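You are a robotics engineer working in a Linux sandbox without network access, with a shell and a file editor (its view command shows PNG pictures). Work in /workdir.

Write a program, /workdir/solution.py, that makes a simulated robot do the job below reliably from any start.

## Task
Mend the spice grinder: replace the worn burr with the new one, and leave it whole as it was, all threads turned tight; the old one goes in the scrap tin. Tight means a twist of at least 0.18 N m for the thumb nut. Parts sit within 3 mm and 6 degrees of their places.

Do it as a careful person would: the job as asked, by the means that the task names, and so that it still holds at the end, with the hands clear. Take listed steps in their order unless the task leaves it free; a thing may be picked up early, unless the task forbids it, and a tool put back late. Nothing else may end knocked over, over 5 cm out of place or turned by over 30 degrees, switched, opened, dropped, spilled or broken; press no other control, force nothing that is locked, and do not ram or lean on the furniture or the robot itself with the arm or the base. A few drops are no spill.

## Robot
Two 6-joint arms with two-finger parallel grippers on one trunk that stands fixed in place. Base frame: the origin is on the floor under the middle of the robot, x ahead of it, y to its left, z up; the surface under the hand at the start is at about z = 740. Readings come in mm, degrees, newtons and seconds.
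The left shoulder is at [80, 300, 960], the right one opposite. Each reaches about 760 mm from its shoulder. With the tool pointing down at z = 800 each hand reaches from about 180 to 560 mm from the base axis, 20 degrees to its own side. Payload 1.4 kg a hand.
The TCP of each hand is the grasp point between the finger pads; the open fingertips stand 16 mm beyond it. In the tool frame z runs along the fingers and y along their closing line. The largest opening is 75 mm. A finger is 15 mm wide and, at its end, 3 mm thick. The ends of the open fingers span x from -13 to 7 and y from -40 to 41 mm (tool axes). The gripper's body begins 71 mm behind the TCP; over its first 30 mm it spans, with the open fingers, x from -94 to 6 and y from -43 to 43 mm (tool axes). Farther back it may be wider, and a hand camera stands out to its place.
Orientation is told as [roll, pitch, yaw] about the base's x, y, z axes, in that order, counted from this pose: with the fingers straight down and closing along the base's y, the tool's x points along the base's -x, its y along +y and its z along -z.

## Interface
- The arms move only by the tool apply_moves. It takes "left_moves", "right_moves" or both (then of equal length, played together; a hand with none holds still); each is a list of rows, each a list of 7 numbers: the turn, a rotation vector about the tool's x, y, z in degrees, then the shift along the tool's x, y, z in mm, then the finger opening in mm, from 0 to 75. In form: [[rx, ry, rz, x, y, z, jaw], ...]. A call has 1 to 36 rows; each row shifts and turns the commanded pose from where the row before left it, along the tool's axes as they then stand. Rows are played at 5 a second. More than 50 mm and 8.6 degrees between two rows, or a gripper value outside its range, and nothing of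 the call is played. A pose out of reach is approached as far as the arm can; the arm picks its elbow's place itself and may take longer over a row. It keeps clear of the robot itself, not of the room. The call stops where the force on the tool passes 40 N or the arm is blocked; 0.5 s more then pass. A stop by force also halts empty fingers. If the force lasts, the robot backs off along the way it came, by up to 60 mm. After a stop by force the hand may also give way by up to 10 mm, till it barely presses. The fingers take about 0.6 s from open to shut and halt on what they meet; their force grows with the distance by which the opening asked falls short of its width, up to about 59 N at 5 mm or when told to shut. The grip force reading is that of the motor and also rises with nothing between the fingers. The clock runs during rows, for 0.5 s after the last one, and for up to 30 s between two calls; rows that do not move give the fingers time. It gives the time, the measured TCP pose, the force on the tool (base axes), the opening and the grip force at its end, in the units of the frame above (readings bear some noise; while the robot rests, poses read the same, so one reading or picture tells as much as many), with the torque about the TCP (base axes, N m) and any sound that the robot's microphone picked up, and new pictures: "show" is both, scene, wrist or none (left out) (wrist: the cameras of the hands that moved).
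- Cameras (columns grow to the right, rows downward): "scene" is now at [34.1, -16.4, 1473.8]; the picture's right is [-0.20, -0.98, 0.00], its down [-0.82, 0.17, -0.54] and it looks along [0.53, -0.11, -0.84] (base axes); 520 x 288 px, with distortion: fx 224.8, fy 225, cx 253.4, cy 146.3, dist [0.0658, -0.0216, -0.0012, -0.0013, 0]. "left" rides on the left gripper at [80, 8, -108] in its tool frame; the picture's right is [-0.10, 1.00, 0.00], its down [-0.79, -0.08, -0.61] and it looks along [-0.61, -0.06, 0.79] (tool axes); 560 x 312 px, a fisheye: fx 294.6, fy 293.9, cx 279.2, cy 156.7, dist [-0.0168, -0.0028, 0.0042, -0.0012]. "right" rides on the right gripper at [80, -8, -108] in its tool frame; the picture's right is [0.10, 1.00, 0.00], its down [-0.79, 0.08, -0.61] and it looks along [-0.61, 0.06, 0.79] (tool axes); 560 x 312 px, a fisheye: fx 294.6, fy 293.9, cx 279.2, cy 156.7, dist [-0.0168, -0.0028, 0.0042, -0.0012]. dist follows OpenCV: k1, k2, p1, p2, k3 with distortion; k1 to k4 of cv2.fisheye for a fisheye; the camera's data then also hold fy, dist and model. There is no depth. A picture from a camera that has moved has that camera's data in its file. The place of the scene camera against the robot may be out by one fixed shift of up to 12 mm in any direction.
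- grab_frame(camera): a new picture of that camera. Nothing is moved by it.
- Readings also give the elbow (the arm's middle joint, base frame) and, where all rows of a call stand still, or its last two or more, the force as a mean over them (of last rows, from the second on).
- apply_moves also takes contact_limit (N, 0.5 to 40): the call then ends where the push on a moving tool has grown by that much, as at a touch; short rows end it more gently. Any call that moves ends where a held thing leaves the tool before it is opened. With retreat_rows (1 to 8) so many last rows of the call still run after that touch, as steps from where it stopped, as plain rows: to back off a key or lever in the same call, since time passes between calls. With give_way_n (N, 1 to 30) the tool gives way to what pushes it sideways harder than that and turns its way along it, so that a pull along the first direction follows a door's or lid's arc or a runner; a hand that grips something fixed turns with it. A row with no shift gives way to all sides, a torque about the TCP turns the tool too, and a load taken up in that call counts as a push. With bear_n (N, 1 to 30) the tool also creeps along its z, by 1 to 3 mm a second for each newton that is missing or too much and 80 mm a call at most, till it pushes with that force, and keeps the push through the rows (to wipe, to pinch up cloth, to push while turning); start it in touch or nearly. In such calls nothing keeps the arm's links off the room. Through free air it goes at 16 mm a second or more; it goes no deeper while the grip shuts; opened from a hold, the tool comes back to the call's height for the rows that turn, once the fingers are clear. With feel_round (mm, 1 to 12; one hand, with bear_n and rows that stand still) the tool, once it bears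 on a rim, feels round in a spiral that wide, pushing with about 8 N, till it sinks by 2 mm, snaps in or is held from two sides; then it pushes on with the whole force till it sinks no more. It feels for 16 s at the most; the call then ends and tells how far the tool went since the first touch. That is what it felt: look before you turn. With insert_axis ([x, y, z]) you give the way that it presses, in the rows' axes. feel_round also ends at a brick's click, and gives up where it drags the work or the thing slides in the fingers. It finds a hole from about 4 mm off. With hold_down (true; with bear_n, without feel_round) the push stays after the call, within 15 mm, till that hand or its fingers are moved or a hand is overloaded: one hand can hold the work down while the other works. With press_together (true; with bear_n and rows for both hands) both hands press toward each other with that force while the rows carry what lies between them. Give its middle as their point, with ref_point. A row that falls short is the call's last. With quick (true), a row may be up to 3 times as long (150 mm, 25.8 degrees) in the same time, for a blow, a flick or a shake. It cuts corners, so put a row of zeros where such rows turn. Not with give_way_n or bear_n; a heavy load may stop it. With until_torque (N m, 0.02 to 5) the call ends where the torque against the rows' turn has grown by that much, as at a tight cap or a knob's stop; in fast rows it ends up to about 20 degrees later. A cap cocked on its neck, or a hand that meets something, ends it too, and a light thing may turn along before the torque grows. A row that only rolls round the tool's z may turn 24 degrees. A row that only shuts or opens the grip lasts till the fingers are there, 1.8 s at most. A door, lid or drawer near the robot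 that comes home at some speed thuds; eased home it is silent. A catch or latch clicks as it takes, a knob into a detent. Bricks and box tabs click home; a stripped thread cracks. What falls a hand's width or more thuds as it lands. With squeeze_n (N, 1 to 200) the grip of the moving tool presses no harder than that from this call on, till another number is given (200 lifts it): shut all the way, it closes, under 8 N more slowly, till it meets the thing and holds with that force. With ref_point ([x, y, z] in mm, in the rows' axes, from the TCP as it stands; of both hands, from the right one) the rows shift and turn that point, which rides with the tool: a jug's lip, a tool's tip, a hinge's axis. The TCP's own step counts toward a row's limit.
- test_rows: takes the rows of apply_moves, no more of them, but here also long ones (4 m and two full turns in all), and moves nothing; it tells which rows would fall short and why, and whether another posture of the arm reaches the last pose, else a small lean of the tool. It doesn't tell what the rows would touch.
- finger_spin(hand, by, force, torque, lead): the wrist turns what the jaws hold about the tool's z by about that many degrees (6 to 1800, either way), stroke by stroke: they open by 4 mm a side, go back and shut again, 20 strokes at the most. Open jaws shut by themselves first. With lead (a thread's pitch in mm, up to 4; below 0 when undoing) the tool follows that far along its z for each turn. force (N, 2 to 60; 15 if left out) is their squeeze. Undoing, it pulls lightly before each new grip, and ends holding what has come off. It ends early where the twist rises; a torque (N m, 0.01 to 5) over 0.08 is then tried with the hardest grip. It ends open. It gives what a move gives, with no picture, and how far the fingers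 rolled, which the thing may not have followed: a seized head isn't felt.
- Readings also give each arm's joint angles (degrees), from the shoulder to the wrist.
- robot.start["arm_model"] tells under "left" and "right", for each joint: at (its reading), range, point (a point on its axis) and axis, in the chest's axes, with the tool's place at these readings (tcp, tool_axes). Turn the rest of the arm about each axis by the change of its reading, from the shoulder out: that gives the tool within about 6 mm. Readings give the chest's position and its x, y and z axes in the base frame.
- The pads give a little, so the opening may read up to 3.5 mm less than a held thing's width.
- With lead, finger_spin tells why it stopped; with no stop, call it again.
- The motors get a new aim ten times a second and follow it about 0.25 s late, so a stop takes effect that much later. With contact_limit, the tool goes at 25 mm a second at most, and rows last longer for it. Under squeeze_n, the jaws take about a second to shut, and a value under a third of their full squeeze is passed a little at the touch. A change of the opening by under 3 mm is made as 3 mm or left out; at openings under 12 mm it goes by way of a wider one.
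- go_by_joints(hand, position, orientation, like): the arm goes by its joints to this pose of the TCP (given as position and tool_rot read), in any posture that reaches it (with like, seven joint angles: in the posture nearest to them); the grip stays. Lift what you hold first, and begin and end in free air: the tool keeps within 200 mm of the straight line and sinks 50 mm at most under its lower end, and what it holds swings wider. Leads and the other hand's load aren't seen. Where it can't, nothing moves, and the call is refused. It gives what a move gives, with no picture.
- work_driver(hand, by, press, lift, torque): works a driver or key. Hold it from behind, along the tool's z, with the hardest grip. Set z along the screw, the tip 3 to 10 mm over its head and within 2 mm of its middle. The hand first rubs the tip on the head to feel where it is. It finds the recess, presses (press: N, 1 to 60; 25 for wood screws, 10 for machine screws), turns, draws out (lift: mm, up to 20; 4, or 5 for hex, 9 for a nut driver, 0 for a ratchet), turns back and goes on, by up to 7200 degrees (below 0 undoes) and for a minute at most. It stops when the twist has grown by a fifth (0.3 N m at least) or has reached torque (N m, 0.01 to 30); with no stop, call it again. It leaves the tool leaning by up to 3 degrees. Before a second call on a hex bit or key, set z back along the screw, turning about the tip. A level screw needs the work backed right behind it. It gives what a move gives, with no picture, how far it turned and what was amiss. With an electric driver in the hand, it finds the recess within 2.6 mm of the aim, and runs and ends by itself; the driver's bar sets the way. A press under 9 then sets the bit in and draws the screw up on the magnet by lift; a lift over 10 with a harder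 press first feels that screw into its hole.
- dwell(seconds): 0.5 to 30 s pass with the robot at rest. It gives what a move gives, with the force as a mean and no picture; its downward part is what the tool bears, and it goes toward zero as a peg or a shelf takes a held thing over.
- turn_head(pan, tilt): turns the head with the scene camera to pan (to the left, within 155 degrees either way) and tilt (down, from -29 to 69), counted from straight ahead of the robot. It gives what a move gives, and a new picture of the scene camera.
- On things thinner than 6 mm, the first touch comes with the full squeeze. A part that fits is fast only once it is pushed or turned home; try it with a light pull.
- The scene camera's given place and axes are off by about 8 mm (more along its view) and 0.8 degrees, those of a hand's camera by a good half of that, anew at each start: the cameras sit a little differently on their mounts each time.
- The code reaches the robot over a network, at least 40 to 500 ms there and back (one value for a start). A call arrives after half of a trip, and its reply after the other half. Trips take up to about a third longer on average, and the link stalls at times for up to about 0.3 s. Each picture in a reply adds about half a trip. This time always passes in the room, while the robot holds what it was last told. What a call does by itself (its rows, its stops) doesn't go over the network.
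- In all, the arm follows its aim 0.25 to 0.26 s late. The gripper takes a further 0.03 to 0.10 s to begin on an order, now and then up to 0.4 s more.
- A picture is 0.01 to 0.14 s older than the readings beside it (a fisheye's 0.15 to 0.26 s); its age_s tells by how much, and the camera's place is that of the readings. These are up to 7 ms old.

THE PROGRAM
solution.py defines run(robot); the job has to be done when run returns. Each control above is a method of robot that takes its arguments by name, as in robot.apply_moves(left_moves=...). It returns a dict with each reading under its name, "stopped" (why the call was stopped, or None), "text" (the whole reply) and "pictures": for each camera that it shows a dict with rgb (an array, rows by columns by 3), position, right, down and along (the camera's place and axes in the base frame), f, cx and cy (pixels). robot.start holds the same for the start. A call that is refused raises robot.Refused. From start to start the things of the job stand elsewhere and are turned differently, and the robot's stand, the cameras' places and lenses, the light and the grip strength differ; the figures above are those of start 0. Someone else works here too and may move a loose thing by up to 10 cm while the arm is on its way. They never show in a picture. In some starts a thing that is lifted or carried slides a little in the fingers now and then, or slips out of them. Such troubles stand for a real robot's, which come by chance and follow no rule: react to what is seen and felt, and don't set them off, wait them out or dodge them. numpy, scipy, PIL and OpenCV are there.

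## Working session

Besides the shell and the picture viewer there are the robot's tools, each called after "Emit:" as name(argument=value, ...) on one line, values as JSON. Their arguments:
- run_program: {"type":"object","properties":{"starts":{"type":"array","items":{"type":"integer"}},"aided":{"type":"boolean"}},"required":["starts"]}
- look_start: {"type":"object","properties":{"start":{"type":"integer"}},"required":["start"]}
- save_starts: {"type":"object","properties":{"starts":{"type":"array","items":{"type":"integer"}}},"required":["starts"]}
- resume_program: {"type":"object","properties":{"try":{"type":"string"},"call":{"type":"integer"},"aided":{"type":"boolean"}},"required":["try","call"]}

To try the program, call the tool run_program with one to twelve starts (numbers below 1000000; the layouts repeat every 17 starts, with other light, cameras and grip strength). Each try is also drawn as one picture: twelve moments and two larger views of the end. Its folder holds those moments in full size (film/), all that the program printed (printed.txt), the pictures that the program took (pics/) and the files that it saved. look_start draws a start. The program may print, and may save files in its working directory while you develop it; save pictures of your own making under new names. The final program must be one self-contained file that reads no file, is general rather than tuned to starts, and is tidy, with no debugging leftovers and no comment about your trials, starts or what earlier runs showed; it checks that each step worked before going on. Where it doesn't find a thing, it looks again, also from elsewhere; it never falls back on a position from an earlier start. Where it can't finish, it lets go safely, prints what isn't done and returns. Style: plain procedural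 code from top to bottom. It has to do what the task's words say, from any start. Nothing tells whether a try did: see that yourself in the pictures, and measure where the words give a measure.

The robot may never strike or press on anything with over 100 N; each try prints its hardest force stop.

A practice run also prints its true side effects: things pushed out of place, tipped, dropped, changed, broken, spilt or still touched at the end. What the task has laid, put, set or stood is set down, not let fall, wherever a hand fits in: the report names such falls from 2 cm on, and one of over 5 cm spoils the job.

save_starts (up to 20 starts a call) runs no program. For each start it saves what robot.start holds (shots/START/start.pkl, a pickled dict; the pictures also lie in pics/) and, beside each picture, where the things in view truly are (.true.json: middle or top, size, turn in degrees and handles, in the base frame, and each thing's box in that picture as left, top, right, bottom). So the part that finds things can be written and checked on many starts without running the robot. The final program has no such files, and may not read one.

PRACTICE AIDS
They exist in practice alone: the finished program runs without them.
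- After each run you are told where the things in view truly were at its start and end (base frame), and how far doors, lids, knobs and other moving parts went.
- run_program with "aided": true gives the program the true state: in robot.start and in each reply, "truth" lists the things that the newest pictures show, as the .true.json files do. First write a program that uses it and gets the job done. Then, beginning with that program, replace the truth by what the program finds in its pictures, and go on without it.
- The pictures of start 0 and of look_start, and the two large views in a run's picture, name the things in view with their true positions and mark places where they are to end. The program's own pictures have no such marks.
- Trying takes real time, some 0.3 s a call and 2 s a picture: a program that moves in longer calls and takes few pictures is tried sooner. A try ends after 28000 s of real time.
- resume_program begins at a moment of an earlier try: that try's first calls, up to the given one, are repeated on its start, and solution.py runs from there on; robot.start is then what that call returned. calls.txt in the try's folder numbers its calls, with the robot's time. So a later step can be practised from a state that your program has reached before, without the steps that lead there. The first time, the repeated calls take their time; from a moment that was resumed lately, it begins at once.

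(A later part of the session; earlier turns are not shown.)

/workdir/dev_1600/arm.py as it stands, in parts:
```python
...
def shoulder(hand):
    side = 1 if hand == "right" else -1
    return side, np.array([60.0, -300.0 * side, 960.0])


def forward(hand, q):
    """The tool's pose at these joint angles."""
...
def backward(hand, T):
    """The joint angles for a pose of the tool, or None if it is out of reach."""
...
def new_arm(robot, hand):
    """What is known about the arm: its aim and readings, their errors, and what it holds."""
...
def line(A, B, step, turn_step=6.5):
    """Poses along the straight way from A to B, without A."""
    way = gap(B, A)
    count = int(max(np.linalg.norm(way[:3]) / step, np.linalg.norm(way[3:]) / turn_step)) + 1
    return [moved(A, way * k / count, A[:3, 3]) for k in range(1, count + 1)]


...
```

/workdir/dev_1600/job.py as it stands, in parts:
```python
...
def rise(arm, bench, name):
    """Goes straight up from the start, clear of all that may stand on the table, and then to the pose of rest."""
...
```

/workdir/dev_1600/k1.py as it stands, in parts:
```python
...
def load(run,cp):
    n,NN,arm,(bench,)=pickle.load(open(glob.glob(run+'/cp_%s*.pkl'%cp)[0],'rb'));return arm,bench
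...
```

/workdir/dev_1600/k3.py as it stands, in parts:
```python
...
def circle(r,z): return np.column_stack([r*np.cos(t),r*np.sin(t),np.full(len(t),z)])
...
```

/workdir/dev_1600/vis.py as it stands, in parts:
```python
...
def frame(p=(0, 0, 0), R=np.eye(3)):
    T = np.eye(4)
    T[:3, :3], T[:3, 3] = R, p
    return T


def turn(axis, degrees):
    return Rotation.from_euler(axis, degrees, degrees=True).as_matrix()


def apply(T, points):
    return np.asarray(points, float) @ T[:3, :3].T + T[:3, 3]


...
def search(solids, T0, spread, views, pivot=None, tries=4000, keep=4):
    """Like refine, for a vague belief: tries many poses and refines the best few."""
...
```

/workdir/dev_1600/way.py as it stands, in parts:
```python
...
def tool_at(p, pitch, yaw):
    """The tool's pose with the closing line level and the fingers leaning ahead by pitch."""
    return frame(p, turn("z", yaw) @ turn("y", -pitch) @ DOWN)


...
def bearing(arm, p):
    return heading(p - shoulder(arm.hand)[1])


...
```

```bash
cd /workdir/runs; for s in 76 77 79 81; do echo == $s; cat 021_start$s/printed.txt | uniq -c | head -30; done; grep -h "STOPPED" 021_start*/log.txt | cut -c1-420 | sort | uniq -c | sort -rn | head -20
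```

```text
== 76
      1 hopper: the hopper is not where it was
      1 hopper: the hopper does not come up
      1 nut: the arm was stopped (mischief)
      7 hopper: a place is out of the arm's reach
      1 nut: the nut could not be got out of the hopper
      7 hopper: the arm was stopped (None)
      1 nut: the nut could not be got out of the hopper
      7 hopper: the arm was stopped (None)
      1 nut: the nut could not be got out of the hopper
      7 hopper: a place is out of the arm's reach
      1 nut: the nut could not be got out of the hopper
      7 hopper: a place is out of the arm's reach
      1 nut: the nut could not be got out of the hopper
      7 hopper: a place is out of the arm's reach
      1 nut: the nut could not be got out of the hopper
      1 Not done: turn the nut tight; set the crank straight
== 77
      1 nut: the arm was stopped (mischief)
      3 hopper: the nut stays in the hopper
      1 hopper: the hopper is not where it was
      3 hopper: not to be found: nut
      1 Not done: take off the hopper; take off the ring; put the worn burr in the tin; fit the new burr; fit the ring; fit the hopper; fit the crank; turn the nut tight; set the crank straight
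== 79
      1 nut: the arm was stopped (mischief)
      6 nut: the arm was stopped (None)
      1 Not done: unscrew the nut; take off the crank; take off the hopper; take off the ring; put the worn burr in the tin; fit the new burr; fit the ring; fit the hopper; fit the crank; turn the nut tight; set the crank straight
== 81
      1 crank: the arm was stopped (mischief)
      6 crank: the arm was stopped (None)
      7 hand: the arm was stopped (None)
      1 Not done: take off the crank; take off the hopper; take off the ring; put the worn burr in the tin; fit the new burr; fit the ring; fit the hopper; fit the crank; turn the nut tight; set the crank straight
      1 STOPPED stopped in row 8 (right hand): the held thing left the tool; the commanded pose is now the measured one int angles: [10.7, 34.1, 0.0, 63.4, 62.3, 71.8, -39.1] | right_elbow: [225.0, -269.2, 1179.2] | right joints allow a turn about the tool's z of: [160.0, -80.0] | chest position: [0.1, -0.0, 960.2] | chest axes: [[1.0, 0.0, 0.0], [0.0, 1.0, 0.0], [0.0, 0.0, 1.0]] | head pan, tilt: [-11.8, 55.9] | heard: thud
      1 STOPPED stopped in row 5 (right hand): the held thing left the tool; the commanded pose is now the measured one : 5.1 | right_joint angles: [4.2, 28.1, 0.0, 81.4, 39.9, 88.5, 4.0] | right_elbow: [204.1, -289.9, 1193.0] | right joints allow a turn about the tool's z of: [110.0, -120.0] | chest position: [0.1, -0.0, 960.2] | chest axes: [[1.0, 0.0, 0.0], [0.0, 1.0, 0.0], [0.0, 0.0, 1.0]] | head pan, tilt: [-11.8, 55.9]
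      1 STOPPED None 5.9, 85.8, 62.7, -109.8] | right_elbow: [267.9, -195.1, 1116.1] | right hand out of reach, approached as far as the arm can: row 21 (row 21: joint 4 at its end (1 is at the shoulder); short by 8.0 mm and 1.0 degrees) | right joints allow a turn about the tool's z of: [0.0, 0.0] | chest position: [0.2, 0.0, 960.0] | chest axes: [[1.0, 0.0, 0.0], [0.0, 1.0, 0.0], [0.0, 0.0, 1.0]] | head pan, tilt: [-19.8, 
      1 STOPPED None 5.4, 85.6, 62.7, -110.1] | right_elbow: [269.0, -194.1, 1114.8] | right hand out of reach, approached as far as the arm can: row 20 (row 20: joint 4 at its end (1 is at the shoulder); short by 7.0 mm and 1.0 degrees) | right joints allow a turn about the tool's z of: [0.0, 0.0] | chest position: [0.2, 0.0, 960.0] | chest axes: [[1.0, 0.0, 0.0], [0.0, 1.0, 0.0], [0.0, 0.0, 1.0]] | head pan, tilt: [-19.8, 
      1 STOPPED None 5.2, 85.8, 62.7, -110.0] | right_elbow: [269.0, -195.0, 1115.1] | right hand out of reach, approached as far as the arm can: row 20 (row 20: joint 4 at its end (1 is at the shoulder); short by 9.0 mm and 1.0 degrees) | right joints allow a turn about the tool's z of: [0.0, 0.0] | chest position: [0.2, 0.0, 960.0] | chest axes: [[1.0, 0.0, 0.0], [0.0, 1.0, 0.0], [0.0, 0.0, 1.0]] | head pan, tilt: [-19.8, 
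      1 STOPPED None 5.0, 86.3, 62.5, -110.1] | right_elbow: [269.8, -194.1, 1113.0] | right hand out of reach, approached as far as the arm can: row 21 (row 21: joint 4 at its end (1 is at the shoulder); short by 9.0 mm and 1.0 degrees) | right joints allow a turn about the tool's z of: [0.0, 0.0] | chest position: [0.2, 0.0, 960.0] | chest axes: [[1.0, 0.0, 0.0], [0.0, 1.0, 0.0], [0.0, 0.0, 1.0]] | head pan, tilt: [-19.8, 
      1 STOPPED None 4.9, 86.1, 63.0, -110.1] | right_elbow: [268.8, -194.1, 1114.0] | right hand out of reach, approached as far as the arm can: row 20 (row 20: joint 4 at its end (1 is at the shoulder); short by 7.0 mm and 1.0 degrees) | right joints allow a turn about the tool's z of: [0.0, 0.0] | chest position: [0.2, 0.0, 960.0] | chest axes: [[1.0, 0.0, 0.0], [0.0, 1.0, 0.0], [0.0, 0.0, 1.0]] | head pan, tilt: [-19.8, 
      1 STOPPED None 4.7, 86.5, 63.0, -110.2] | right_elbow: [269.9, -194.1, 1113.8] | right hand out of reach, approached as far as the arm can: row 21 (row 21: joint 4 at its end (1 is at the shoulder); short by 6.0 mm and 0.0 degrees) | right joints allow a turn about the tool's z of: [0.0, 0.0] | chest position: [0.2, 0.0, 960.0] | chest axes: [[1.0, 0.0, 0.0], [0.0, 1.0, 0.0], [0.0, 0.0, 1.0]] | head pan, tilt: [-19.8, 
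      1 STOPPED None 4.6, 86.8, 62.7, -110.1] | right_elbow: [269.0, -194.0, 1113.9] | right hand out of reach, approached as far as the arm can: row 20 (row 20: joint 4 at its end (1 is at the shoulder); short by 8.0 mm and 1.0 degrees) | right joints allow a turn about the tool's z of: [0.0, 0.0] | chest position: [0.2, 0.0, 960.0] | chest axes: [[1.0, 0.0, 0.0], [0.0, 1.0, 0.0], [0.0, 0.0, 1.0]] | head pan, tilt: [-19.8, 
      1 STOPPED None 4.6, 86.3, 62.9, -110.3] | right_elbow: [271.0, -194.0, 1112.1] | right hand out of reach, approached as far as the arm can: row 20 (row 20: joint 4 at its end (1 is at the shoulder); short by 7.0 mm and 1.0 degrees) | right joints allow a turn about the tool's z of: [0.0, 0.0] | chest position: [0.2, 0.0, 960.0] | chest axes: [[1.0, 0.0, 0.0], [0.0, 1.0, 0.0], [0.0, 0.0, 1.0]] | head pan, tilt: [-19.8, 
      1 STOPPED None 4.5, 86.6, 62.7, -109.9] | right_elbow: [270.0, -193.9, 1113.0] | right hand out of reach, approached as far as the arm can: row 21 (row 21: joint 4 at its end (1 is at the shoulder); short by 9.0 mm and 1.0 degrees) | right joints allow a turn about the tool's z of: [0.0, 0.0] | chest position: [0.2, 0.0, 960.0] | chest axes: [[1.0, 0.0, 0.0], [0.0, 1.0, 0.0], [0.0, 0.0, 1.0]] | head pan, tilt: [-19.8, 
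      1 STOPPED None 4.5, 86.5, 62.9, -110.0] | right_elbow: [268.9, -193.0, 1113.1] | right hand out of reach, approached as far as the arm can: row 20 (row 20: joint 4 at its end (1 is at the shoulder); short by 8.0 mm and 1.0 degrees) | right joints allow a turn about the tool's z of: [0.0, 0.0] | chest position: [0.2, 0.0, 960.0] | chest axes: [[1.0, 0.0, 0.0], [0.0, 1.0, 0.0], [0.0, 0.0, 1.0]] | head pan, tilt: [-19.8, 
      1 STOPPED None 4.2, 86.1, 63.1, -109.9] | right_elbow: [268.8, -193.0, 1113.1] | right hand out of reach, approached as far as the arm can: row 20 (row 20: joint 4 at its end (1 is at the shoulder); short by 7.0 mm and 1.0 degrees) | right joints allow a turn about the tool's z of: [0.0, 0.0] | chest position: [0.2, 0.0, 960.0] | chest axes: [[1.0, 0.0, 0.0], [0.0, 1.0, 0.0], [0.0, 0.0, 1.0]] | head pan, tilt: [-19.8, 
      1 STOPPED None 3.9, 86.4, 62.4, -111.1] | right_elbow: [271.1, -196.0, 1112.8] | right hand out of reach, approached as far as the arm can: row 20 (row 20: joint 4 at its end (1 is at the shoulder); short by 5.0 mm and 0.0 degrees) | right joints allow a turn about the tool's z of: [0.0, 0.0] | chest position: [0.2, 0.0, 960.0] | chest axes: [[1.0, 0.0, 0.0], [0.0, 1.0, 0.0], [0.0, 0.0, 1.0]] | head pan, tilt: [-19.8, 
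      1 STOPPED None 3.1, 86.5, 62.9, -109.9] | right_elbow: [271.0, -192.9, 1111.1] | right hand out of reach, approached as far as the arm can: row 21 (row 21: joint 4 at its end (1 is at the shoulder); short by 6.0 mm and 0.0 degrees) | right joints allow a turn about the tool's z of: [0.0, 0.0] | chest position: [0.2, 0.0, 960.0] | chest axes: [[1.0, 0.0, 0.0], [0.0, 1.0, 0.0], [0.0, 0.0, 1.0]] | head pan, tilt: [-19.8, 
      1 STOPPED None 0.0, 53.9, 65.7, 112.0, -57.8] | right_elbow: [123.0, -62.9, 1097.9] | right hand out of reach, approached as far as the arm can: row 2 (row 2: the arm would meet the robot's body; short by 18.0 mm and 6.0 degrees) | right joints allow a turn about the tool's z of: [180.0, 0.0] | chest position: [0.1, 0.0, 960.1] | chest axes: [[1.0, 0.0, 0.0], [0.0, 1.0, 0.0], [0.0, 0.0, 1.0]] | head pan, tilt: [-24.1, 
      1 STOPPED None 0.0, 39.2, 79.8, 121.2, -75.7] | right_elbow: [111.8, -45.0, 1071.1] | right hand out of reach, approached as far as the arm can: row 2 (row 2: the arm would meet the robot's body; short by 13.0 mm and 2.0 degrees) | right joints allow a turn about the tool's z of: [0.0, -30.0] | chest position: [0.1, 0.0, 960.1] | chest axes: [[1.0, 0.0, 0.0], [0.0, 1.0, 0.0], [0.0, 0.0, 1.0]] | head pan, tilt: [-24.1, 
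      1 STOPPED None .1, 86.1, 62.7, -109.9] | right_elbow: [269.0, -194.0, 1113.8] | right hand out of reach, approached as far as the arm can: row 20 (row 20: joint 4 at its end (1 is at the shoulder); short by 10.0 mm and 1.0 degrees) | right joints allow a turn about the tool's z of: [0.0, 0.0] | chest position: [0.2, 0.0, 960.0] | chest axes: [[1.0, 0.0, 0.0], [0.0, 1.0, 0.0], [0.0, 0.0, 1.0]] | head pan, tilt: [-19.8, 
      1 STOPPED None .0, 61.0, 57.4, 110.1, -54.1] | right_elbow: [128.0, -63.0, 1096.1] | right hand out of reach, approached as far as the arm can: row 17 (row 17: the arm would meet the robot's body; short by 3.0 mm and 5.0 degrees) | right joints allow a turn about the tool's z of: [180.0, 0.0] | chest position: [0.1, 0.0, 960.1] | chest axes: [[1.0, 0.0, 0.0], [0.0, 1.0, 0.0], [0.0, 0.0, 1.0]] | head pan, tilt: [-24.1, 
      1 STOPPED None .0, 47.6, 72.4, 120.8, -73.3] | right_elbow: [112.0, -54.0, 1088.0] | right hand out of reach, approached as far as the arm can: row 3 (row 3: the arm would meet the robot's body; short by 24.0 mm and 5.0 degrees) | right joints allow a turn about the tool's z of: [30.0, -40.0] | chest position: [0.1, 0.0, 960.1] | chest axes: [[1.0, 0.0, 0.0], [0.0, 1.0, 0.0], [0.0, 0.0, 1.0]] | head pan, tilt: [-24.1, 
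```

```bash
cd /workdir/runs; for s in 79 81; do echo == $s; grep -n "choose\|STOPPED\|travel\|parking\|TROUBLE\|MISCH\|dropped" 021_start$s/log.txt | cut -c1-330 | tail -42; done
```

```text
== 79
117:  travel 20 815 0 [ 406.72 -398.93  815.  ] 1 7 1
144:  travel 20 815 0 [ 470.22 -370.06  822.84] 1 7 1
145:  travel 20 822 0 [ 456.55 -426.27  822.84] 1 13 1
146:  travel 20 822 0 [ 453.16 -395.67  822.84] 1 7 1
160:  travel 20 961 0 [ 455.58 -157.38  956.63] 8 13 2
244:  parking [352.67 105.4  761.93] cost -20 tilt 0 side 0 margin 45
245:  travel 20 969 0 [352.75  83.59 889.43] 2 13 5
246:MISCHIEF ('nut', '01') [352.75  83.59 889.43] part tilt 16.37568709466139 1
247:395.1 dropped w 0.2 0.1 F [-1.14, -1.57, 0.95] T [0.02, -0.01, -0.02]  
248:TROUBLE 395.1 ('the arm was stopped (mischief)',)
249:  travel 20 932 0 [ 297.47 -100.74  980.  ] 1 7 1
250:  travel 20 980 0 [ 359.44 -219.77  980.  ] 1 7 1
251:  travel 20 978 0 [ 365.29 -353.83  980.  ] 1 7 1
252:  travel 20 978 0 [ 322.89 -464.27  980.  ] 1 6 1
266:  travel 20 922 0 [209.14 110.54 882.98] 1 26 3
267:  travel 20 842 0 [284.01  95.51 822.98] 1 13 2
268:  travel 20 822 0 [253.39  98.66 822.98] 1 7 1
283:  choose nut cost 144 pitch -32 side 95 [0 0 8] 22 16 lean 146
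284:  travel 20 807 0 [270.64 153.82 787.37] 1 12 2
285:STOPPED None .0, 61.0, 57.4, 110.1, -54.1] | right_elbow: [128.0, -63.0, 1096.1] | right hand out of reach, approached as far as the arm can: row 17 (row 17: the arm would meet the robot's body; short by 3.0 mm and 5.0 degrees) | right joints allow a turn about the tool's z of: [180.0, 0.0] | chest position: [0.1, 0.0, 960.1
286:TROUBLE 439.5 ('the arm was stopped (None)',)
287:  choose nut cost 144 pitch -32 side 95 [0 0 8] 22 16 lean 146
288:  travel 20 807 0 [270.64 153.82 787.37] 1 4 2
289:STOPPED None 0.0, 53.9, 65.7, 112.0, -57.8] | right_elbow: [123.0, -62.9, 1097.9] | right hand out of reach, approached as far as the arm can: row 2 (row 2: the arm would meet the robot's body; short by 18.0 mm and 6.0 degrees) | right joints allow a turn about the tool's z of: [180.0, 0.0] | chest position: [0.1, 0.0, 960.1
290:TROUBLE 443.5 ('the arm was stopped (None)',)
291:  choose nut cost 144 pitch -32 side 95 [0 0 8] 22 16 lean 146
292:  travel 20 807 0 [270.64 153.82 787.37] 1 4 2
293:STOPPED None  0.0, 46.9, 71.3, 115.4, -65.9] | right_elbow: [122.2, -54.0, 1083.2] | right hand out of reach, approached as far as the arm can: row 3 (row 3: the arm would meet the robot's body; short by 17.0 mm and 7.0 degrees) | right joints allow a turn about the tool's z of: [40.0, 0.0] | chest position: [0.1, 0.0, 960.1
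294:TROUBLE 447.7 ('the arm was stopped (None)',)
295:  choose nut cost 144 pitch -32 side 95 [0 0 8] 22 16 lean 146
296:  travel 20 807 0 [270.64 153.82 787.37] 1 3 2
297:STOPPED None .0, 37.2, 78.8, 117.1, -69.2] | right_elbow: [120.0, -46.1, 1067.2] | right hand out of reach, approached as far as the arm can: row 2 (row 2: the arm would meet the robot's body; short by 17.0 mm and 4.0 degrees) | right joints allow a turn about the tool's z of: [20.0, -40.0] | chest position: [0.1, 0.0, 960.1
298:TROUBLE 451.7 ('the arm was stopped (None)',)
299:  choose nut cost 144 pitch -32 side 95 [0 0 8] 22 16 lean 146
300:  travel 20 807 0 [270.64 153.82 787.37] 1 4 2
301:STOPPED None .0, 47.6, 72.4, 120.8, -73.3] | right_elbow: [112.0, -54.0, 1088.0] | right hand out of reach, approached as far as the arm can: row 3 (row 3: the arm would meet the robot's body; short by 24.0 mm and 5.0 degrees) | right joints allow a turn about the tool's z of: [30.0, -40.0] | chest position: [0.1, 0.0, 960.1
302:TROUBLE 456.3 ('the arm was stopped (None)',)
303:  choose nut cost 144 pitch -32 side 95 [0 0 8] 22 16 lean 146
304:  travel 20 807 0 [270.64 153.82 787.37] 1 3 2
305:STOPPED None 0.0, 39.2, 79.8, 121.2, -75.7] | right_elbow: [111.8, -45.0, 1071.1] | right hand out of reach, approached as far as the arm can: row 2 (row 2: the arm would meet the robot's body; short by 13.0 mm and 2.0 degrees) | right joints allow a turn about the tool's z of: [0.0, -30.0] | chest position: [0.1, 0.0, 960.1
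306:TROUBLE 460.4 ('the arm was stopped (None)',)
307:  travel 20 878 0 [ 189.54  -29.41 1010.  ] 1 16 1
== 81
329:STOPPED None , 151.6, -50.2, 138.8, -79.3] | right_elbow: [131.9, -157.1, 1183.9] | right hand out of reach, approached as far as the arm can: row 4 (row 4: the arm would meet the robot's body; short by 9.0 mm and 1.0 degrees) | right joints allow a turn about the tool's z of: [200.0, 0.0] | chest position: [0.2, -0.0, 959.9
330:TROUBLE 574.3 ('the arm was stopped (None)',)
331:  parking [334.79 -99.77 778.1 ] cost 56 tilt 129 side 108 margin 45
332:  travel 20 803 0 [334.79 -99.77 803.1 ] 1 5 1
333:STOPPED None , 152.3, -51.1, 137.7, -79.4] | right_elbow: [132.9, -155.8, 1183.0] | right hand out of reach, approached as far as the arm can: row 4 (row 4: the arm would meet the robot's body; short by 6.0 mm and 0.0 degrees) | right joints allow a turn about the tool's z of: [210.0, 0.0] | chest position: [0.2, -0.0, 959.9
334:TROUBLE 581.0 ('the arm was stopped (None)',)
335:  parking [334.79 -99.77 778.1 ] cost 56 tilt 129 side 108 margin 45
336:  travel 20 803 0 [334.79 -99.77 803.1 ] 1 5 1
337:STOPPED None  150.8, -50.9, 137.6, -80.0] | right_elbow: [133.9, -153.0, 1181.0] | right hand out of reach, approached as far as the arm can: row 5 (row 5: the arm would meet the robot's body; short by 15.0 mm and 1.0 degrees) | right joints allow a turn about the tool's z of: [210.0, 0.0] | chest position: [0.2, -0.0, 959.9
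338:TROUBLE 587.9 ('the arm was stopped (None)',)
339:  parking [334.79 -99.77 778.1 ] cost 56 tilt 129 side 108 margin 45
340:  travel 20 803 0 [334.79 -99.77 803.1 ] 1 5 1
341:STOPPED None , 150.8, -51.3, 137.6, -80.1] | right_elbow: [135.0, -152.0, 1180.0] | right hand out of reach, approached as far as the arm can: row 4 (row 4: the arm would meet the robot's body; short by 5.0 mm and 0.0 degrees) | right joints allow a turn about the tool's z of: [210.0, 0.0] | chest position: [0.2, -0.0, 959.9
342:TROUBLE 594.6 ('the arm was stopped (None)',)
343:  parking [334.79 -99.77 778.1 ] cost 56 tilt 129 side 108 margin 45
344:  travel 20 803 0 [334.79 -99.77 803.1 ] 1 2 1
345:STOPPED None  150.8, -51.8, 137.6, -80.1] | right_elbow: [135.9, -152.1, 1180.1] | right hand out of reach, approached as far as the arm can: row 1 (row 1: the arm would meet the robot's body; short by 17.0 mm and 1.0 degrees) | right joints allow a turn about the tool's z of: [210.0, 0.0] | chest position: [0.2, -0.0, 959.9
346:TROUBLE 597.9 ('the arm was stopped (None)',)
347:  parking [334.79 -99.77 778.1 ] cost 56 tilt 129 side 108 margin 45
348:  travel 20 803 0 [334.79 -99.77 803.1 ] 1 5 1
349:STOPPED None , 151.3, -49.3, 137.6, -79.2] | right_elbow: [132.9, -156.1, 1183.0] | right hand out of reach, approached as far as the arm can: row 4 (row 4: the arm would meet the robot's body; short by 8.0 mm and 0.0 degrees) | right joints allow a turn about the tool's z of: [200.0, 0.0] | chest position: [0.2, -0.0, 959.9
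350:TROUBLE 604.6 ('the arm was stopped (None)',)
351:  parking [334.79 -99.77 778.1 ] cost 56 tilt 129 side 108 margin 45
352:  travel 20 803 0 [334.79 -99.77 803.1 ] 1 5 1
353:STOPPED None , 151.0, -51.7, 137.7, -79.5] | right_elbow: [135.0, -152.9, 1180.2] | right hand out of reach, approached as far as the arm can: row 4 (row 4: the arm would meet the robot's body; short by 4.0 mm and 0.0 degrees) | right joints allow a turn about the tool's z of: [210.0, 0.0] | chest position: [0.2, -0.0, 959.9
354:TROUBLE 611.3 ('the arm was stopped (None)',)
355:  parking [334.79 -99.77 778.1 ] cost 56 tilt 129 side 108 margin 45
356:  travel 20 803 0 [334.79 -99.77 803.1 ] 1 5 1
357:STOPPED None , 151.6, -52.0, 137.8, -79.9] | right_elbow: [134.1, -154.0, 1181.0] | right hand out of reach, approached as far as the arm can: row 4 (row 4: the arm would meet the robot's body; short by 4.0 mm and 0.0 degrees) | right joints allow a turn about the tool's z of: [210.0, 0.0] | chest position: [0.2, -0.0, 959.9
358:TROUBLE 617.9 ('the arm was stopped (None)',)
359:  parking [334.79 -99.77 778.1 ] cost 56 tilt 129 side 108 margin 45
360:  travel 20 803 0 [334.79 -99.77 803.1 ] 1 5 1
361:STOPPED None , 151.0, -50.9, 138.4, -79.9] | right_elbow: [134.1, -153.7, 1180.8] | right hand out of reach, approached as far as the arm can: row 4 (row 4: the arm would meet the robot's body; short by 5.0 mm and 0.0 degrees) | right joints allow a turn about the tool's z of: [200.0, 0.0] | chest position: [0.2, -0.0, 959.9
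362:TROUBLE 624.4 ('the arm was stopped (None)',)
363:  parking [334.79 -99.77 778.1 ] cost 56 tilt 129 side 108 margin 45
364:  travel 20 803 0 [334.79 -99.77 803.1 ] 1 5 1
365:STOPPED None , 151.5, -51.8, 137.5, -79.4] | right_elbow: [133.8, -154.0, 1181.0] | right hand out of reach, approached as far as the arm can: row 4 (row 4: the arm would meet the robot's body; short by 7.0 mm and 0.0 degrees) | right joints allow a turn about the tool's z of: [200.0, 0.0] | chest position: [0.2, -0.0, 959.9
366:TROUBLE 630.9 ('the arm was stopped (None)',)
367:  parking [334.79 -99.77 778.1 ] cost 56 tilt 129 side 108 margin 45
368:  travel 20 803 0 [334.79 -99.77 803.1 ] 1 5 1
369:STOPPED None , 151.1, -51.5, 137.3, -79.4] | right_elbow: [134.0, -154.0, 1181.1] | right hand out of reach, approached as far as the arm can: row 4 (row 4: the arm would meet the robot's body; short by 4.0 mm and 0.0 degrees) | right joints allow a turn about the tool's z of: [210.0, 0.0] | chest position: [0.2, -0.0, 959.9
370:TROUBLE 637.6 ('the arm was stopped (None)',)
```

```bash
cd /workdir; grep -l test_rows dev/*.py | head; grep -h "would meet" runs/*/log.txt runs/*/printed.txt 2>/dev/null | grep -o "would meet[^;]*" | sort | uniq -c; cat dev/dry2.py; cat dev/dry4.py
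```

```text
dev/e2.py
dev/x2.py
      1 would meet 
      1 would meet the
      1 would meet the other arm
     78 would meet the robot's body
"""Geometric dry run of recoveries: a part lies anywhere near where it was carried. usage: dry2.py SEED layouts..."""
from dry import *
import dry,copy
NAMES=['nut','crank','hopper','ring','new burr']
def random_pose(r,arm,bench,name):
    a=bench.places[name][:3,3];b=bench.grinder[:3,3];others=things(bench,[name])
    while True:
        p=a+(b-a)*(r.uniform(0,.8) if r.random()<.4 else 0)+np.append(r.normal(size=2)*42,0)
        if name=='crank': R=turn('xy',CRANK_RESTS[r.integers(4)])
        else: R=turn('y',r.choice({'nut':[0,90,180],'ring':[0,90,180],'hopper':[0,72,72,153],'new burr':[0,118,90,180]}[name]))
        T=rest_at(name,turn('z',r.uniform(0,360))@R,p)
        if name=='new burr' and (np.abs(apply(inv(bench.places['board']),p)[:2])<[45,50]).all(): T=raised(T,10)
        if middle(name,T)[0]>275 and clearance(apply(T,part_skin(name)),others)>-0.5: return T
def case(seed,s,name,verbose=False):
    arm,bench=setup(s,seed)
    if (seed,s) not in CACHE:
        assert go(arm,bench,STEPS[:6]),OUT
        CACHE[seed,s]=copy.deepcopy((arm,bench))
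    arm,bench=copy.deepcopy(CACHE[seed,s]);r=np.random.default_rng([seed,s,NAMES.index(name)]);OUT.clear();S.undo=False
    T=bench.places[name]=random_pose(r,arm,bench,name);t=time.time();ok=False;why=''
    for attempt in range(4):
        try: job.put_on(arm,bench,name);ok=True;break
        except Trouble as e:
            OUT.append('  FAIL %s'%(e.args,))
            if why==e.args[0] and 'aside' not in why: break
            why=e.args[0]
    n=sum(l.split()[0]=='parking' for l in OUT)
    print('OK ' if ok else 'BAD',seed,s,name,middle(name,T).round(),'tilt %.0f dir %.0f'%(tilt_of(T),wrapped(heading(T[:3,0 if name=='crank' else 2])-bearing(arm,T[:3,3]))),'room %.0f'%clearance(apply(T,part_skin(name)),things(copy.deepcopy(CACHE[seed,s][1]),[name])),'regrips',n,why,'%.0fs'%(time.time()-t),flush=True)
    if verbose: print('\n'.join(l for l in OUT if l.split()[0] in('parking','choose','FAIL','FORGET')))
CACHE={}
if __name__=='__main__':
    seed=int(sys.argv[1]);names=[a.replace('_',' ') for a in sys.argv[2:] if not a.isdigit()]
    for s in [int(a) for a in sys.argv[2:] if a.isdigit()] or range(17):
        for name in names or NAMES: case(seed,s,name,bool(names))
from dry import *
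for s in range(17):
    arm,bench=setup(s,int(sys.argv[1]));bench.fitted.remove('nut');bench.nut_in_hopper=True;t=time.time()
    ok=go(arm,bench,STEPS[1:5])
    print(s,ok,'%.0fs'%(time.time()-t),[l for l in OUT if l.split()[0] in('pouring','FAIL')],flush=True)
```

```bash
cd /workdir; cat dev/x2.py dev/e2.py | head -80; cat dev/dry.py; grep -h "would meet" runs/00*/log.txt runs/00*/printed.txt 2>/dev/null | cut -c1-600 | head -10
```

```text
from arm import *
from dbg import *
def tp(p,pitch,yaw): return frame(p,turn('z',yaw)@turn('y',-pitch)@DOWN)
def rows(A,poses):
    out=[]
    for T in poses:
        s=gap(inv(A)@T,np.eye(4));out.append([*map(float,s[3:]),*map(float,s[:3]),75.]);A=T
    return out
import re
def run(robot):
    arm=new_arm(robot,'right')
    follow(arm,line(tool_pose(arm),tp([300,-320,1000],20,0),30))
    first=True
    for az in(-50,-25,0,25,50,75):
      for pit,z in((45,760),(45,825),(45,930),(25,760)):
        for rel in(0,-30,30):
            P=[tp([60+r*np.cos(np.radians(az)),-300+r*np.sin(np.radians(az)),z],pit,az+rel) for r in range(420,140,-10)]
            r=robot.test_rows(right_moves=rows(arm.aim,P))
            if first: log(r);first=False
            m=re.search(r'row (\d+)',r['text'])
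            if m:
                k=int(m.group(1))-1;log(az,pit,z,rel,'r',420-10*k,backward('right',P[k]),r['text'][:0]+re.sub(r'\s+',' ',r['text'])[:150])
            else: log(az,pit,z,rel,'ok')
def run(robot):
    init(robot); np.set_printoptions(precision=1,suppress=True,linewidth=200)
    h='right'
    cp,cR=pose(G.s,h)
    def mv(p,R,step=30,astep=7,still=0,**kw):
        nonlocal cp,cR
        p=np.array(p,float)
        rows=rows_between(cp,cR,p,R,75,step,astep)+[[0,0,0,0,0,0,75]]*still
        s=G.s=robot.apply_moves(right_moves=rows,**kw); cp,cR=p,R
        print(f"{s['t']:6.1f}",p,'dp',pose(s,h)[0]-p,'dq',qs(s,h)-ik(h,p,R),'F',s[h+'_contact_force'],s[h+'_ft_torque'],s['stopped'])
        return s
    P=np.array([470,-420,930.]);R=rot(0,-40,-15)
    mv(P,R); mv(P,R); mv(P,R,still=5); mv(P,R,still=10)
    for ax in range(3):
        print('axis',ax)
        for d in [2,4,6,8,10,12,14,12,10,8,6,4,2,0,-2,-4,0]:
            mv(P+np.eye(3)[ax]*d,R)
    print('big')
    for d in [(0,0,60),(0,0,-60),(60,0,0),(-60,0,0),(0,60,0),(0,-60,0)]:
        mv(P+d,R); mv(P,R); mv(P,R)
    print('slow')
    for d in [(0,0,60),(0,0,-60)]:
        mv(P+d,R,step=4); mv(P,R,step=4); mv(P,R)
    s=mv(P,R,still=3);print(s['text'])
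    s=robot.dwell(seconds=2);print(s['text'])
    print(robot.test_rows(right_moves=[[0,0,0,0,0,300,75]])['text'])
"""Geometric dry run of the planner on the saved layouts."""
import sys,os,json,glob,time,pickle
import job,hand,see,way,find,parts,arm as armm,vis,dbg
from job import *
MODS=[job,hand,see,way,find,parts,armm]
def patch(name,f):
    for m in MODS:
        if hasattr(m,name): setattr(m,name,f)
OUT=[];S=SimpleNamespace()
patch('log',lambda *a:OUT.append(' '.join(map(str,a))))
for n in('state','step','draw','draws','keep'): setattr(dbg,n,lambda *a,**k:None)
def follow_(arm,poses,rest=3,free=True):
    for T in poses:
        if not reachable(arm,T,-2): raise Trouble('unreachable %s'%T[:3,3].round())
    if poses: arm.q=readings_for(arm,poses[-1])
    S.rows+=len(poses)+rest+3
def play_(arm,aims,rest=0,**o):
    arm.width=arm.span if arm.jaw==0 else arm.jaw;S.rows+=rest+5
patch('follow',follow_);patch('play',play_)
patch('settle',lambda arm,T,tol,point=None:follow_(arm,[T]))
patch('look',lambda arm:(None,None,[]));patch('see_grip',lambda *a:None);patch('find_camera_mount',lambda a:None)
patch('see_grinder',lambda arm,bench,view:bench.grinder)
patch('see_part',lambda bench,name,view,least:bench.places[name])
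patch('force',lambda arm:np.zeros(3))
def on_shaft(arm,bench,name,height=0): return seat_pose(bench.grinder,name),np.array([0,0,height+(1 if arm.held=='nut' and S.undo else 0) if name=='nut' else 0,0,0,4*(S.k<2 and name=='crank' and 'nut' in bench.fitted)],float)
patch('see_on_shaft',on_shaft)
patch('recognise',lambda bench,name,views,near=None,r=():(bench.places[name],1))
patch('screw_on',lambda arm,bench,name:(job.put_on(arm,bench,name),job.reach_nut(arm,bench,job.stroke_range(arm,bench)[1]),move(arm,raised(tool_pose(arm),35))))
def forget_(bench,name):
    T=bench.places.get(name)
    if T is not None: OUT.append('  FORGET %s tilt %.0f'%(name,tilt_of(T)));bench.places[name]=settle_part(name,T)
def settle_part(name,T):
    t=tilt_of(T);allow={'nut':40,'hopper':30,'crank':40,'ring':48}.get(name,52)
    R=upright(T)[:3,:3] if t<allow else None
    if R is None and name=='crank':
        R=max((turn('z',heading(T[:3,0]))@turn('xy',r) for r in CRANK_RESTS[1:]),key=lambda R:np.trace(R.T@T[:3,:3])-.7*(R[2,2]<-.5))
    if R is None:
        rest={'nut':90 if t<112 else 180,'ring':90 if t<118 else 180,'hopper':72 if t<108 else 153}.get(name,118 if t<140 else 180)
        R=Rotation.from_rotvec(unit(np.cross([0,0,1],T[:3,2]))*(rest-t),degrees=True).as_matrix()@T[:3,:3]
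    if name=='crank' and t<allow: R=turn('z',heading(T[:3,0]))
    return rest_at(name,R,middle(name,T))
def rest_at(name,R,p):
    P=corners(SHAPE[name])@R.T;lo,hi=P.min(0),P.max(0)
    return frame([p[0]-(lo[0]+hi[0])/2,p[1]-(lo[1]+hi[1])/2,TABLE-lo[2]],R)
patch('forget',forget_)
def layout(s):
    th={}
    for f in glob.glob('/workdir/shots/%d/pics/*.true.json'%s):
        for x in json.load(open(f))['things']:
            if 'centre' in x: th.setdefault(x['name'],x)
    return th
def setup(s,seed=0):
    th=layout(s);start=pickle.load(open('/workdir/shots/%d/start.pkl'%s,'rb'))
    arm=new_arm(SimpleNamespace(start=start),'right');r=np.random.default_rng(seed+100*s)
    if seed:
        arm.offset=r.normal(size=6)*[.5,.8,.8,3.5,2.5,3.5];home=backward('right',tool_at(polar(arm,320,0,880),0,0))
        arm.shift=forward('right',home)[:3,3]-forward('right',home+arm.offset)[:3,3]
    P=lambda n,z:frame([*th[n]['centre'][:2],z],turn('z',th[n]['yaw']))
    bench=SimpleNamespace(grinder=P('thumb nut',740),fitted=["worn burr","ring","hopper","crank","nut"],places={'tin':P('scrap tin',740),'board':P('spares board',740),'new burr':P('new burr',750)},lost=[],nut_in_hopper=False,pourings=0)
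    if th['new burr']['tilt']>5:
        c=np.array(th['new burr']['centre']);B=bench.places['board'];l=apply(inv(B),c)[:2]/[50,55];k=np.abs(l).argmax();out=B[:3,k]*np.sign(l[k])
        R=Rotation.from_rotvec(np.cross([0,0,1],out)*th['new burr']['tilt'],degrees=True).as_matrix()
        bench.places['new burr']=rest_at('new burr',R,c)
    S.rows=0;S.k=0;S.undo=True;OUT.clear()
    return arm,bench
def go(arm,bench,steps):
    for step,name,_ in steps:
        t=time.time()
        try:
            getattr(job,step.__name__)(arm,bench,name);bench.lost=[]
        except Trouble as e: OUT.append('  FAIL %s %s %s'%(step.__name__,name,e.args));return False
        if name=='nut': S.undo=False
        if time.time()-t>8: OUT.append('  SLOW %s %.0f'%(name,time.time()-t))
    return True
if __name__=='__main__':
    seed=int(sys.argv[1])
    for s in map(int,sys.argv[2:]) if sys.argv[2:] else range(17):
        arm,bench=setup(s,seed);ok=go(arm,bench,STEPS[:-1]+[(withdraw,'hand','')])
        print('==',s,ok,S.rows/5,stroke_range(arm,bench)-bearing(arm,bench.grinder[:3,3]))
        for l in OUT:
            if l.split()[0] in('parking','tin','FAIL','SLOW','FORGET') or (l.split()[0]=='choose' and ('burr' in l or int(l.split('cost ')[1].split()[0])>12)): print(l)
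right hand out of reach, approached as far as the arm can: row 4 (row 4: the arm would meet the robot's body; short by 4.0 mm and 0.0 degrees)
{'stopped': None, 'text': "right hand would fall short: row 11, 12, 13, 14, 15, 16, 17, 18, 19, 20, 21, 22, 23, 24, 25, 26, 27, 28 (row 11: the arm would meet the robot's body; short by 5.0 mm and 0.0 degrees; no clear posture reaches the last pose from here)", 'right hand would fall short': "row 11, 12, 13, 14, 15, 16, 17, 18, 19, 20, 21, 22, 23, 24, 25, 26, 27, 28 (row 11: the arm would meet the robot's body; short by 5.0 mm and 0.0 degrees; no clear posture reaches the last pose from here)", 'pictures': {}}
-50 45 760 0 r 320 [-50.    21.76 157.46 -44.22  90.    -0.  ] right hand would fall short: row 11, 12, 13, 14, 15, 16, 17, 18, 19, 20, 21, 22, 23, 24, 25, 26, 27, 28 (row 11: the arm would meet the robot's body; 
-50 45 760 -30 r 230 [-34.42  12.27 171.79 -39.06 120.33  35.81] right hand would fall short: row 20, 21, 22, 23, 24, 25, 26, 27, 28 (row 20: the arm would meet the robot's body; short by 8.0 mm and 0.0 degrees; no 
-50 45 760 30 r 240 [-64.68  13.35 169.71 -38.48  60.19 -34.96] right hand would fall short: row 19, 20, 21, 22, 23, 24, 25, 26, 27, 28 (row 19: the arm would meet the robot's body; short by 9.0 mm and 0.0 degrees;
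-50 45 825 0 r 320 [-50.     1.05 154.4  -20.45  90.    -0.  ] right hand would fall short: row 11, 12, 13, 14, 15, 16, 17, 18, 19, 20, 21, 22, 23, 24, 25, 26, 27, 28 (row 11: the arm would meet the robot's body; 
-50 45 825 -30 r 230 [-34.42 -17.93 166.21  -3.27 120.33  35.81] right hand would fall short: row 20, 21, 22, 23, 24, 25, 26, 27, 28 (row 20: the arm would meet the robot's body; short by 9.0 mm and 0.0 degrees; no 
-50 45 825 30 r 240 [-64.68 -14.87 164.53  -5.08  60.19 -34.96] right hand would fall short: row 19, 20, 21, 22, 23, 24, 25, 26, 27, 28 (row 19: the arm would meet the robot's body; short by 8.0 mm and 0.0 degrees;
-50 45 930 0 r 220 [-50.   -46.28 152.64  28.64  90.     0.  ] right hand would fall short: row 21, 22, 23, 24, 25, 26, 27, 28 (row 21: the arm would meet the robot's body; short by 11.0 mm and 0.0 degrees; no cle
-50 45 930 -30 r 170 [-25.55 -50.76 150.96  49.63 125.12  44.7 ] right hand would fall short: row 26, 27, 28 (row 26: the arm would meet the robot's body; short by 5.0 mm and 0.0 degrees; no clear posture reaches th
```

```bash
cd /workdir/dev; cat use.sh; cat > y1.py <<'EOF'
"""Collects where the arm would meet the robot's body (moves nothing but a first rise)."""
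from job import *
import re,os,pickle
def rows(A,poses):
    out=[]
    for T in poses:
        s=gap(inv(A)@T,np.eye(4));out.append([*map(float,s[3:]),*map(float,s[:3]),75.]);A=T
    return out
def run(robot):
    S=int(os.getcwd().split('start')[-1].split('_')[0]);r=np.random.default_rng(S)
    bench=SimpleNamespace(grinder=None,fitted=[],places={},lost=[])
    rise(new_arm(robot,'left'),bench,'');arm=new_arm(robot,'right');rise(arm,bench,'')
    a=backward('right',arm.aim);out=[]
    while len(out)<450:
        p=np.array([r.uniform(200,480),r.uniform(-650,250),r.choice([r.uniform(750,830),r.uniform(750,1050)])])
        T=frame(p,turn('z',bearing(arm,p)+r.uniform(-115,115))@turn('x',r.choice([0,0,r.uniform(-50,50)])))@tool_at((0,0,0),r.uniform(-80,66),0)
        b=backward('right',T)
        if b is None or min((b-JOINT_RANGE[:,0]).min(),(JOINT_RANGE[:,1]-b).min())<3: continue
        if (T@arm.eye)[0,3]>330 and b[0]<45 and b[2]<135 and r.random()<.9: continue
        ks=np.concatenate([np.linspace(0,.5,9)[1:],np.linspace(.5,1,29)[1:]])
        Q=[a+(b-a)*k for k in ks]
        try: t=robot.test_rows(right_moves=rows(arm.aim,[forward('right',q) for q in Q]))['text']
        except robot.Refused as e: t='refused '+str(e)
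        out.append((np.array(Q),t))
        if len(out)%50==0: pickle.dump(out,open('body.pkl','wb'))
    pickle.dump(out,open('body.pkl','wb'));print('done')
EOF
./use.sh y1; cat ../solution.py
```

```text
#!/bin/bash
printf 'import sys\nsys.path.insert(0,"/workdir/dev")\nfrom %s import run\n' $1 > /workdir/solution.py
import sys
sys.path.insert(0,"/workdir/dev")
from y1 import run
```

Emit:
run_program(starts=[0,1,2,3])

```text
start 0: the program ran to its end; ended at 61 s after 452 calls; force stops 0; side effects: none; picture: runs/022_start0/film.png
truly, at the start (base frame, mm): spice grinder base middle [418.0, -255.0, 828.0], turned -116.0 degrees; new burr middle [411.0, -535.0, 762.0], turned -35.0 degrees; grinding ring middle [424.0, -258.0, 827.0], turned -116.0 degrees; brass hopper middle [424.0, -258.0, 855.0], turned -116.0 degrees; grinder crank middle [408.0, -289.0, 910.0], turned -116.0 degrees; thumb nut middle [424.0, -258.0, 914.0], turned -116.0 degrees; worn burr middle [424.0, -258.0, 824.0], turned -116.0 degrees; scrap tin top [545.0, 88.0, 744.0], turned -108.0 degrees; spares board middle [454.0, -485.0, 745.0], turned -86.0 degrees; scrap tin middle [545.0, 88.0, 754.0], turned -108.0 degrees; spice grinder leaflet middle [708.0, -267.0, 873.0], turned -91.0 degrees
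truly, at the end (base frame, mm): spice grinder base middle [418.0, -255.0, 828.0], turned -116.0 degrees; new burr middle [411.0, -535.0, 762.0], turned -35.0 degrees; grinding ring middle [424.0, -258.0, 827.0], turned -116.0 degrees; brass hopper middle [424.0, -258.0, 855.0], turned -116.0 degrees; grinder crank middle [408.0, -289.0, 910.0], turned -116.0 degrees; thumb nut middle [424.0, -258.0, 914.0], turned -116.0 degrees; worn burr middle [424.0, -258.0, 824.0], turned -116.0 degrees; scrap tin top [545.0, 88.0, 744.0], turned -108.0 degrees; spares board middle [454.0, -485.0, 745.0], turned -86.0 degrees; spice grinder leaflet middle [708.0, -267.0, 873.0], turned -91.0 degrees
done

start 1: the program ran to its end; ended at 32 s after 452 calls; force stops 0; side effects: none; picture: runs/022_start1/film.png
truly, at the start (base frame, mm): spice grinder base middle [470.0, -157.0, 828.0], turned -82.0 degrees; new burr middle [415.0, -471.0, 758.0], turned 100.0 degrees; grinding ring middle [476.0, -156.0, 827.0], turned -82.0 degrees; brass hopper middle [476.0, -156.0, 855.0], turned -82.0 degrees; grinder crank middle [481.0, -190.0, 910.0], turned -82.0 degrees; thumb nut middle [476.0, -156.0, 914.0], turned -82.0 degrees; scrap tin top [585.0, 188.0, 744.0], turned -88.0 degrees; spares board middle [450.0, -410.0, 745.0], turned -90.0 degrees; scrap tin middle [585.0, 188.0, 754.0], turned -88.0 degrees; spice grinder leaflet middle [670.0, -147.0, 873.0], turned -86.0 degrees
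truly, at the end (base frame, mm): spice grinder base middle [470.0, -157.0, 828.0], turned -82.0 degrees; new burr middle [415.0, -471.0, 758.0], turned 100.0 degrees; grinding ring middle [476.0, -156.0, 827.0], turned -82.0 degrees; brass hopper middle [476.0, -156.0, 855.0], turned -82.0 degrees; grinder crank middle [481.0, -190.0, 910.0], turned -82.0 degrees; thumb nut middle [476.0, -156.0, 914.0], turned -82.0 degrees; scrap tin top [585.0, 188.0, 744.0], turned -88.0 degrees; spares board middle [450.0, -410.0, 745.0], turned -90.0 degrees; spice grinder leaflet middle [670.0, -147.0, 873.0], turned -86.0 degrees
done

start 2: the program ran to its end; ended at 54 s after 452 calls; force stops 0; side effects: none; picture: runs/022_start2/film.png
truly, at the start (base frame, mm): spice grinder base middle [537.0, -260.0, 828.0], turned -121.0 degrees; new burr middle [534.0, -492.0, 762.0], turned 124.0 degrees; brass hopper middle [542.0, -263.0, 855.0], turned -121.0 degrees; grinder crank middle [524.0, -292.0, 910.0], turned -121.0 degrees; thumb nut middle [542.0, -263.0, 914.0], turned -121.0 degrees; scrap tin top [569.0, 90.0, 744.0], turned -85.0 degrees; scrap tin middle [569.0, 90.0, 754.0], turned -85.0 degrees; spares board middle [521.0, -528.0, 745.0], turned -55.0 degrees
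truly, at the end (base frame, mm): spice grinder base middle [537.0, -260.0, 828.0], turned -121.0 degrees; new burr middle [534.0, -492.0, 762.0], turned 124.0 degrees; brass hopper middle [542.0, -263.0, 855.0], turned -121.0 degrees; grinder crank middle [524.0, -292.0, 910.0], turned -121.0 degrees; thumb nut middle [542.0, -263.0, 914.0], turned -121.0 degrees; scrap tin top [569.0, 90.0, 744.0], turned -85.0 degrees; spares board middle [521.0, -528.0, 745.0], turned -55.0 degrees
done

start 3: the program ran to its end; ended at 185 s after 452 calls; force stops 0; side effects: none; picture: runs/022_start3/film.png
truly, at the start (base frame, mm): spice grinder base middle [522.0, -191.0, 828.0], turned -111.0 degrees; new burr middle [570.0, -520.0, 758.0], turned 38.0 degrees; grinding ring middle [528.0, -193.0, 827.0], turned -111.0 degrees; brass hopper middle [528.0, -193.0, 855.0], turned -111.0 degrees; grinder crank middle [516.0, -225.0, 910.0], turned -111.0 degrees; thumb nut middle [528.0, -193.0, 914.0], turned -111.0 degrees; scrap tin top [572.0, 143.0, 744.0], turned -81.0 degrees; spares board middle [507.0, -487.0, 745.0], turned -93.0 degrees; scrap tin middle [572.0, 143.0, 754.0], turned -81.0 degrees
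truly, at the end (base frame, mm): spice grinder base middle [522.0, -191.0, 828.0], turned -111.0 degrees; new burr middle [570.0, -520.0, 758.0], turned 38.0 degrees; grinding ring middle [528.0, -193.0, 827.0], turned -111.0 degrees; brass hopper middle [528.0, -193.0, 855.0], turned -111.0 degrees; grinder crank middle [516.0, -225.0, 910.0], turned -111.0 degrees; thumb nut middle [528.0, -193.0, 914.0], turned -111.0 degrees; scrap tin top [572.0, 143.0, 744.0], turned -81.0 degrees; spares board middle [507.0, -487.0, 745.0], turned -93.0 degrees
done
```

```bash
cd /workdir/dev; cat > y2.py <<'EOF'
from job import *
import pickle,re,glob,collections
D=[x for f in sorted(glob.glob('/workdir/runs/022_start*/body.pkl')) for x in pickle.load(open(f,'rb'))]
free,hit=[],[];why=collections.Counter()
for Q,t in D:
    m=re.search(r'\(row (\d+): ([^;]*); short by ([\d.]+) mm and ([\d.]+)',t)
    if not m: free+=list(Q);why[t[:30]]+=1;continue
    k=int(m.group(1))-1;why[m.group(2)]+=1;free+=list(Q[:k])
    if 'body' in m.group(2): hit.append((Q[k-1],Q[k],float(m.group(3)),float(m.group(4))))
free=np.array(free)
def joints(q):
    side,base=shoulder('right');sw=turn('z',q[0])
    e=np.array([20,0,0])+turn('y',q[1])@UPPER_ARM;w=e+turn('y',q[1]+q[2]-90)@FOREARM
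    w2=w+turn('y',q[1]+q[2]+q[3]-180)@[0,0,-74];T=forward('right',q)
    return base+sw@e,base+sw@w,base+sw@w2,T[:3,3],apply(T,[80,-8,-108])
if __name__=='__main__':
    print(why,len(free),len(hit))
    import matplotlib;matplotlib.use('Agg');import matplotlib.pyplot as plt
    F=np.array([joints(q) for q in free[::3]]);H=np.array([joints(h[1]) for h in hit])
    fig,ax=plt.subplots(3,5,figsize=(20,12))
    for k,n in enumerate(['elbow','wrist4','wrist5','tcp','cam']):
        for r,(a,b) in enumerate(((0,1),(0,2),(1,2))):
            ax[r,k].plot(F[:,k,a],F[:,k,b],'.',ms=1,c='g');ax[r,k].plot(H[:,k,a],H[:,k,b],'.',ms=3,c='r');ax[r,k].set_title(n+' '+'xyz'[a]+'xyz'[b])
    plt.tight_layout();plt.savefig('/tmp/b.png',dpi=70)
EOF
python3 y2.py
```

```text
Counter({'every row is in reach': 1578, "the arm would meet the robot's body": 221, 'the arm would meet the other arm': 1}) 63594 221Traceback (most recent call last):
  File "/workdir/dev/y2.py", line 18, in <module>
    import matplotlib;matplotlib.use('Agg');import matplotlib.pyplot as plt
    ^^^^^^^^^^^^^^^^^
ModuleNotFoundError: No module named 'matplotlib'
```

```bash
cd /workdir/dev; python3 - <<'EOF'
import re
s=open('y2.py').read()
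s=s[:s.index("    import matplotlib")]+'''    F=np.array([joints(q) for q in free[::3]]);H=np.array([joints(h[1]) for h in hit]);np.savez('/tmp/FH.npz',F=F,H=H)
    R={0:(-100,600),1:(-700,300),2:(650,1350)};tiles=[]
    for a,b in((0,1),(0,2),(1,2)):
        row=[]
        for k,n in enumerate(['elbow','wrist4','wrist5','tcp','cam']):
            im=np.full((340,340,3),255,np.uint8)
            px=lambda P:np.column_stack([(P[:,a]-R[a][0])/(R[a][1]-R[a][0])*340,340-(P[:,b]-R[b][0])/(R[b][1]-R[b][0])*340]).astype(int)
            for v in range(-700,1400,100):
                u=px(np.full((1,3),v))[0];cv2.line(im,(int(u[0]),0),(int(u[0]),340),(220,220,220) if v else (0,0,0));cv2.line(im,(0,int(u[1])),(340,int(u[1])),(220,220,220) if v not in(0,1000) else (0,0,0))
            for u in px(F[:,k]): cv2.circle(im,tuple(map(int,u)),0,(0,170,0))
            for u in px(H[:,k]): cv2.circle(im,tuple(map(int,u)),1,(0,0,255),-1)
            cv2.putText(im,n+' '+'xyz'[a]+'xyz'[b],(5,15),0,.5,(0,0,0));row.append(im)
        tiles.append(np.hstack(row))
    cv2.imwrite('/tmp/b.png',np.vstack(tiles))
'''
open('y2.py','w').write(s)
EOF
python3 y2.py
```

```text
Counter({'every row is in reach': 1578, "the arm would meet the robot's body": 221, 'the arm would meet the other arm': 1}) 63594 221
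```

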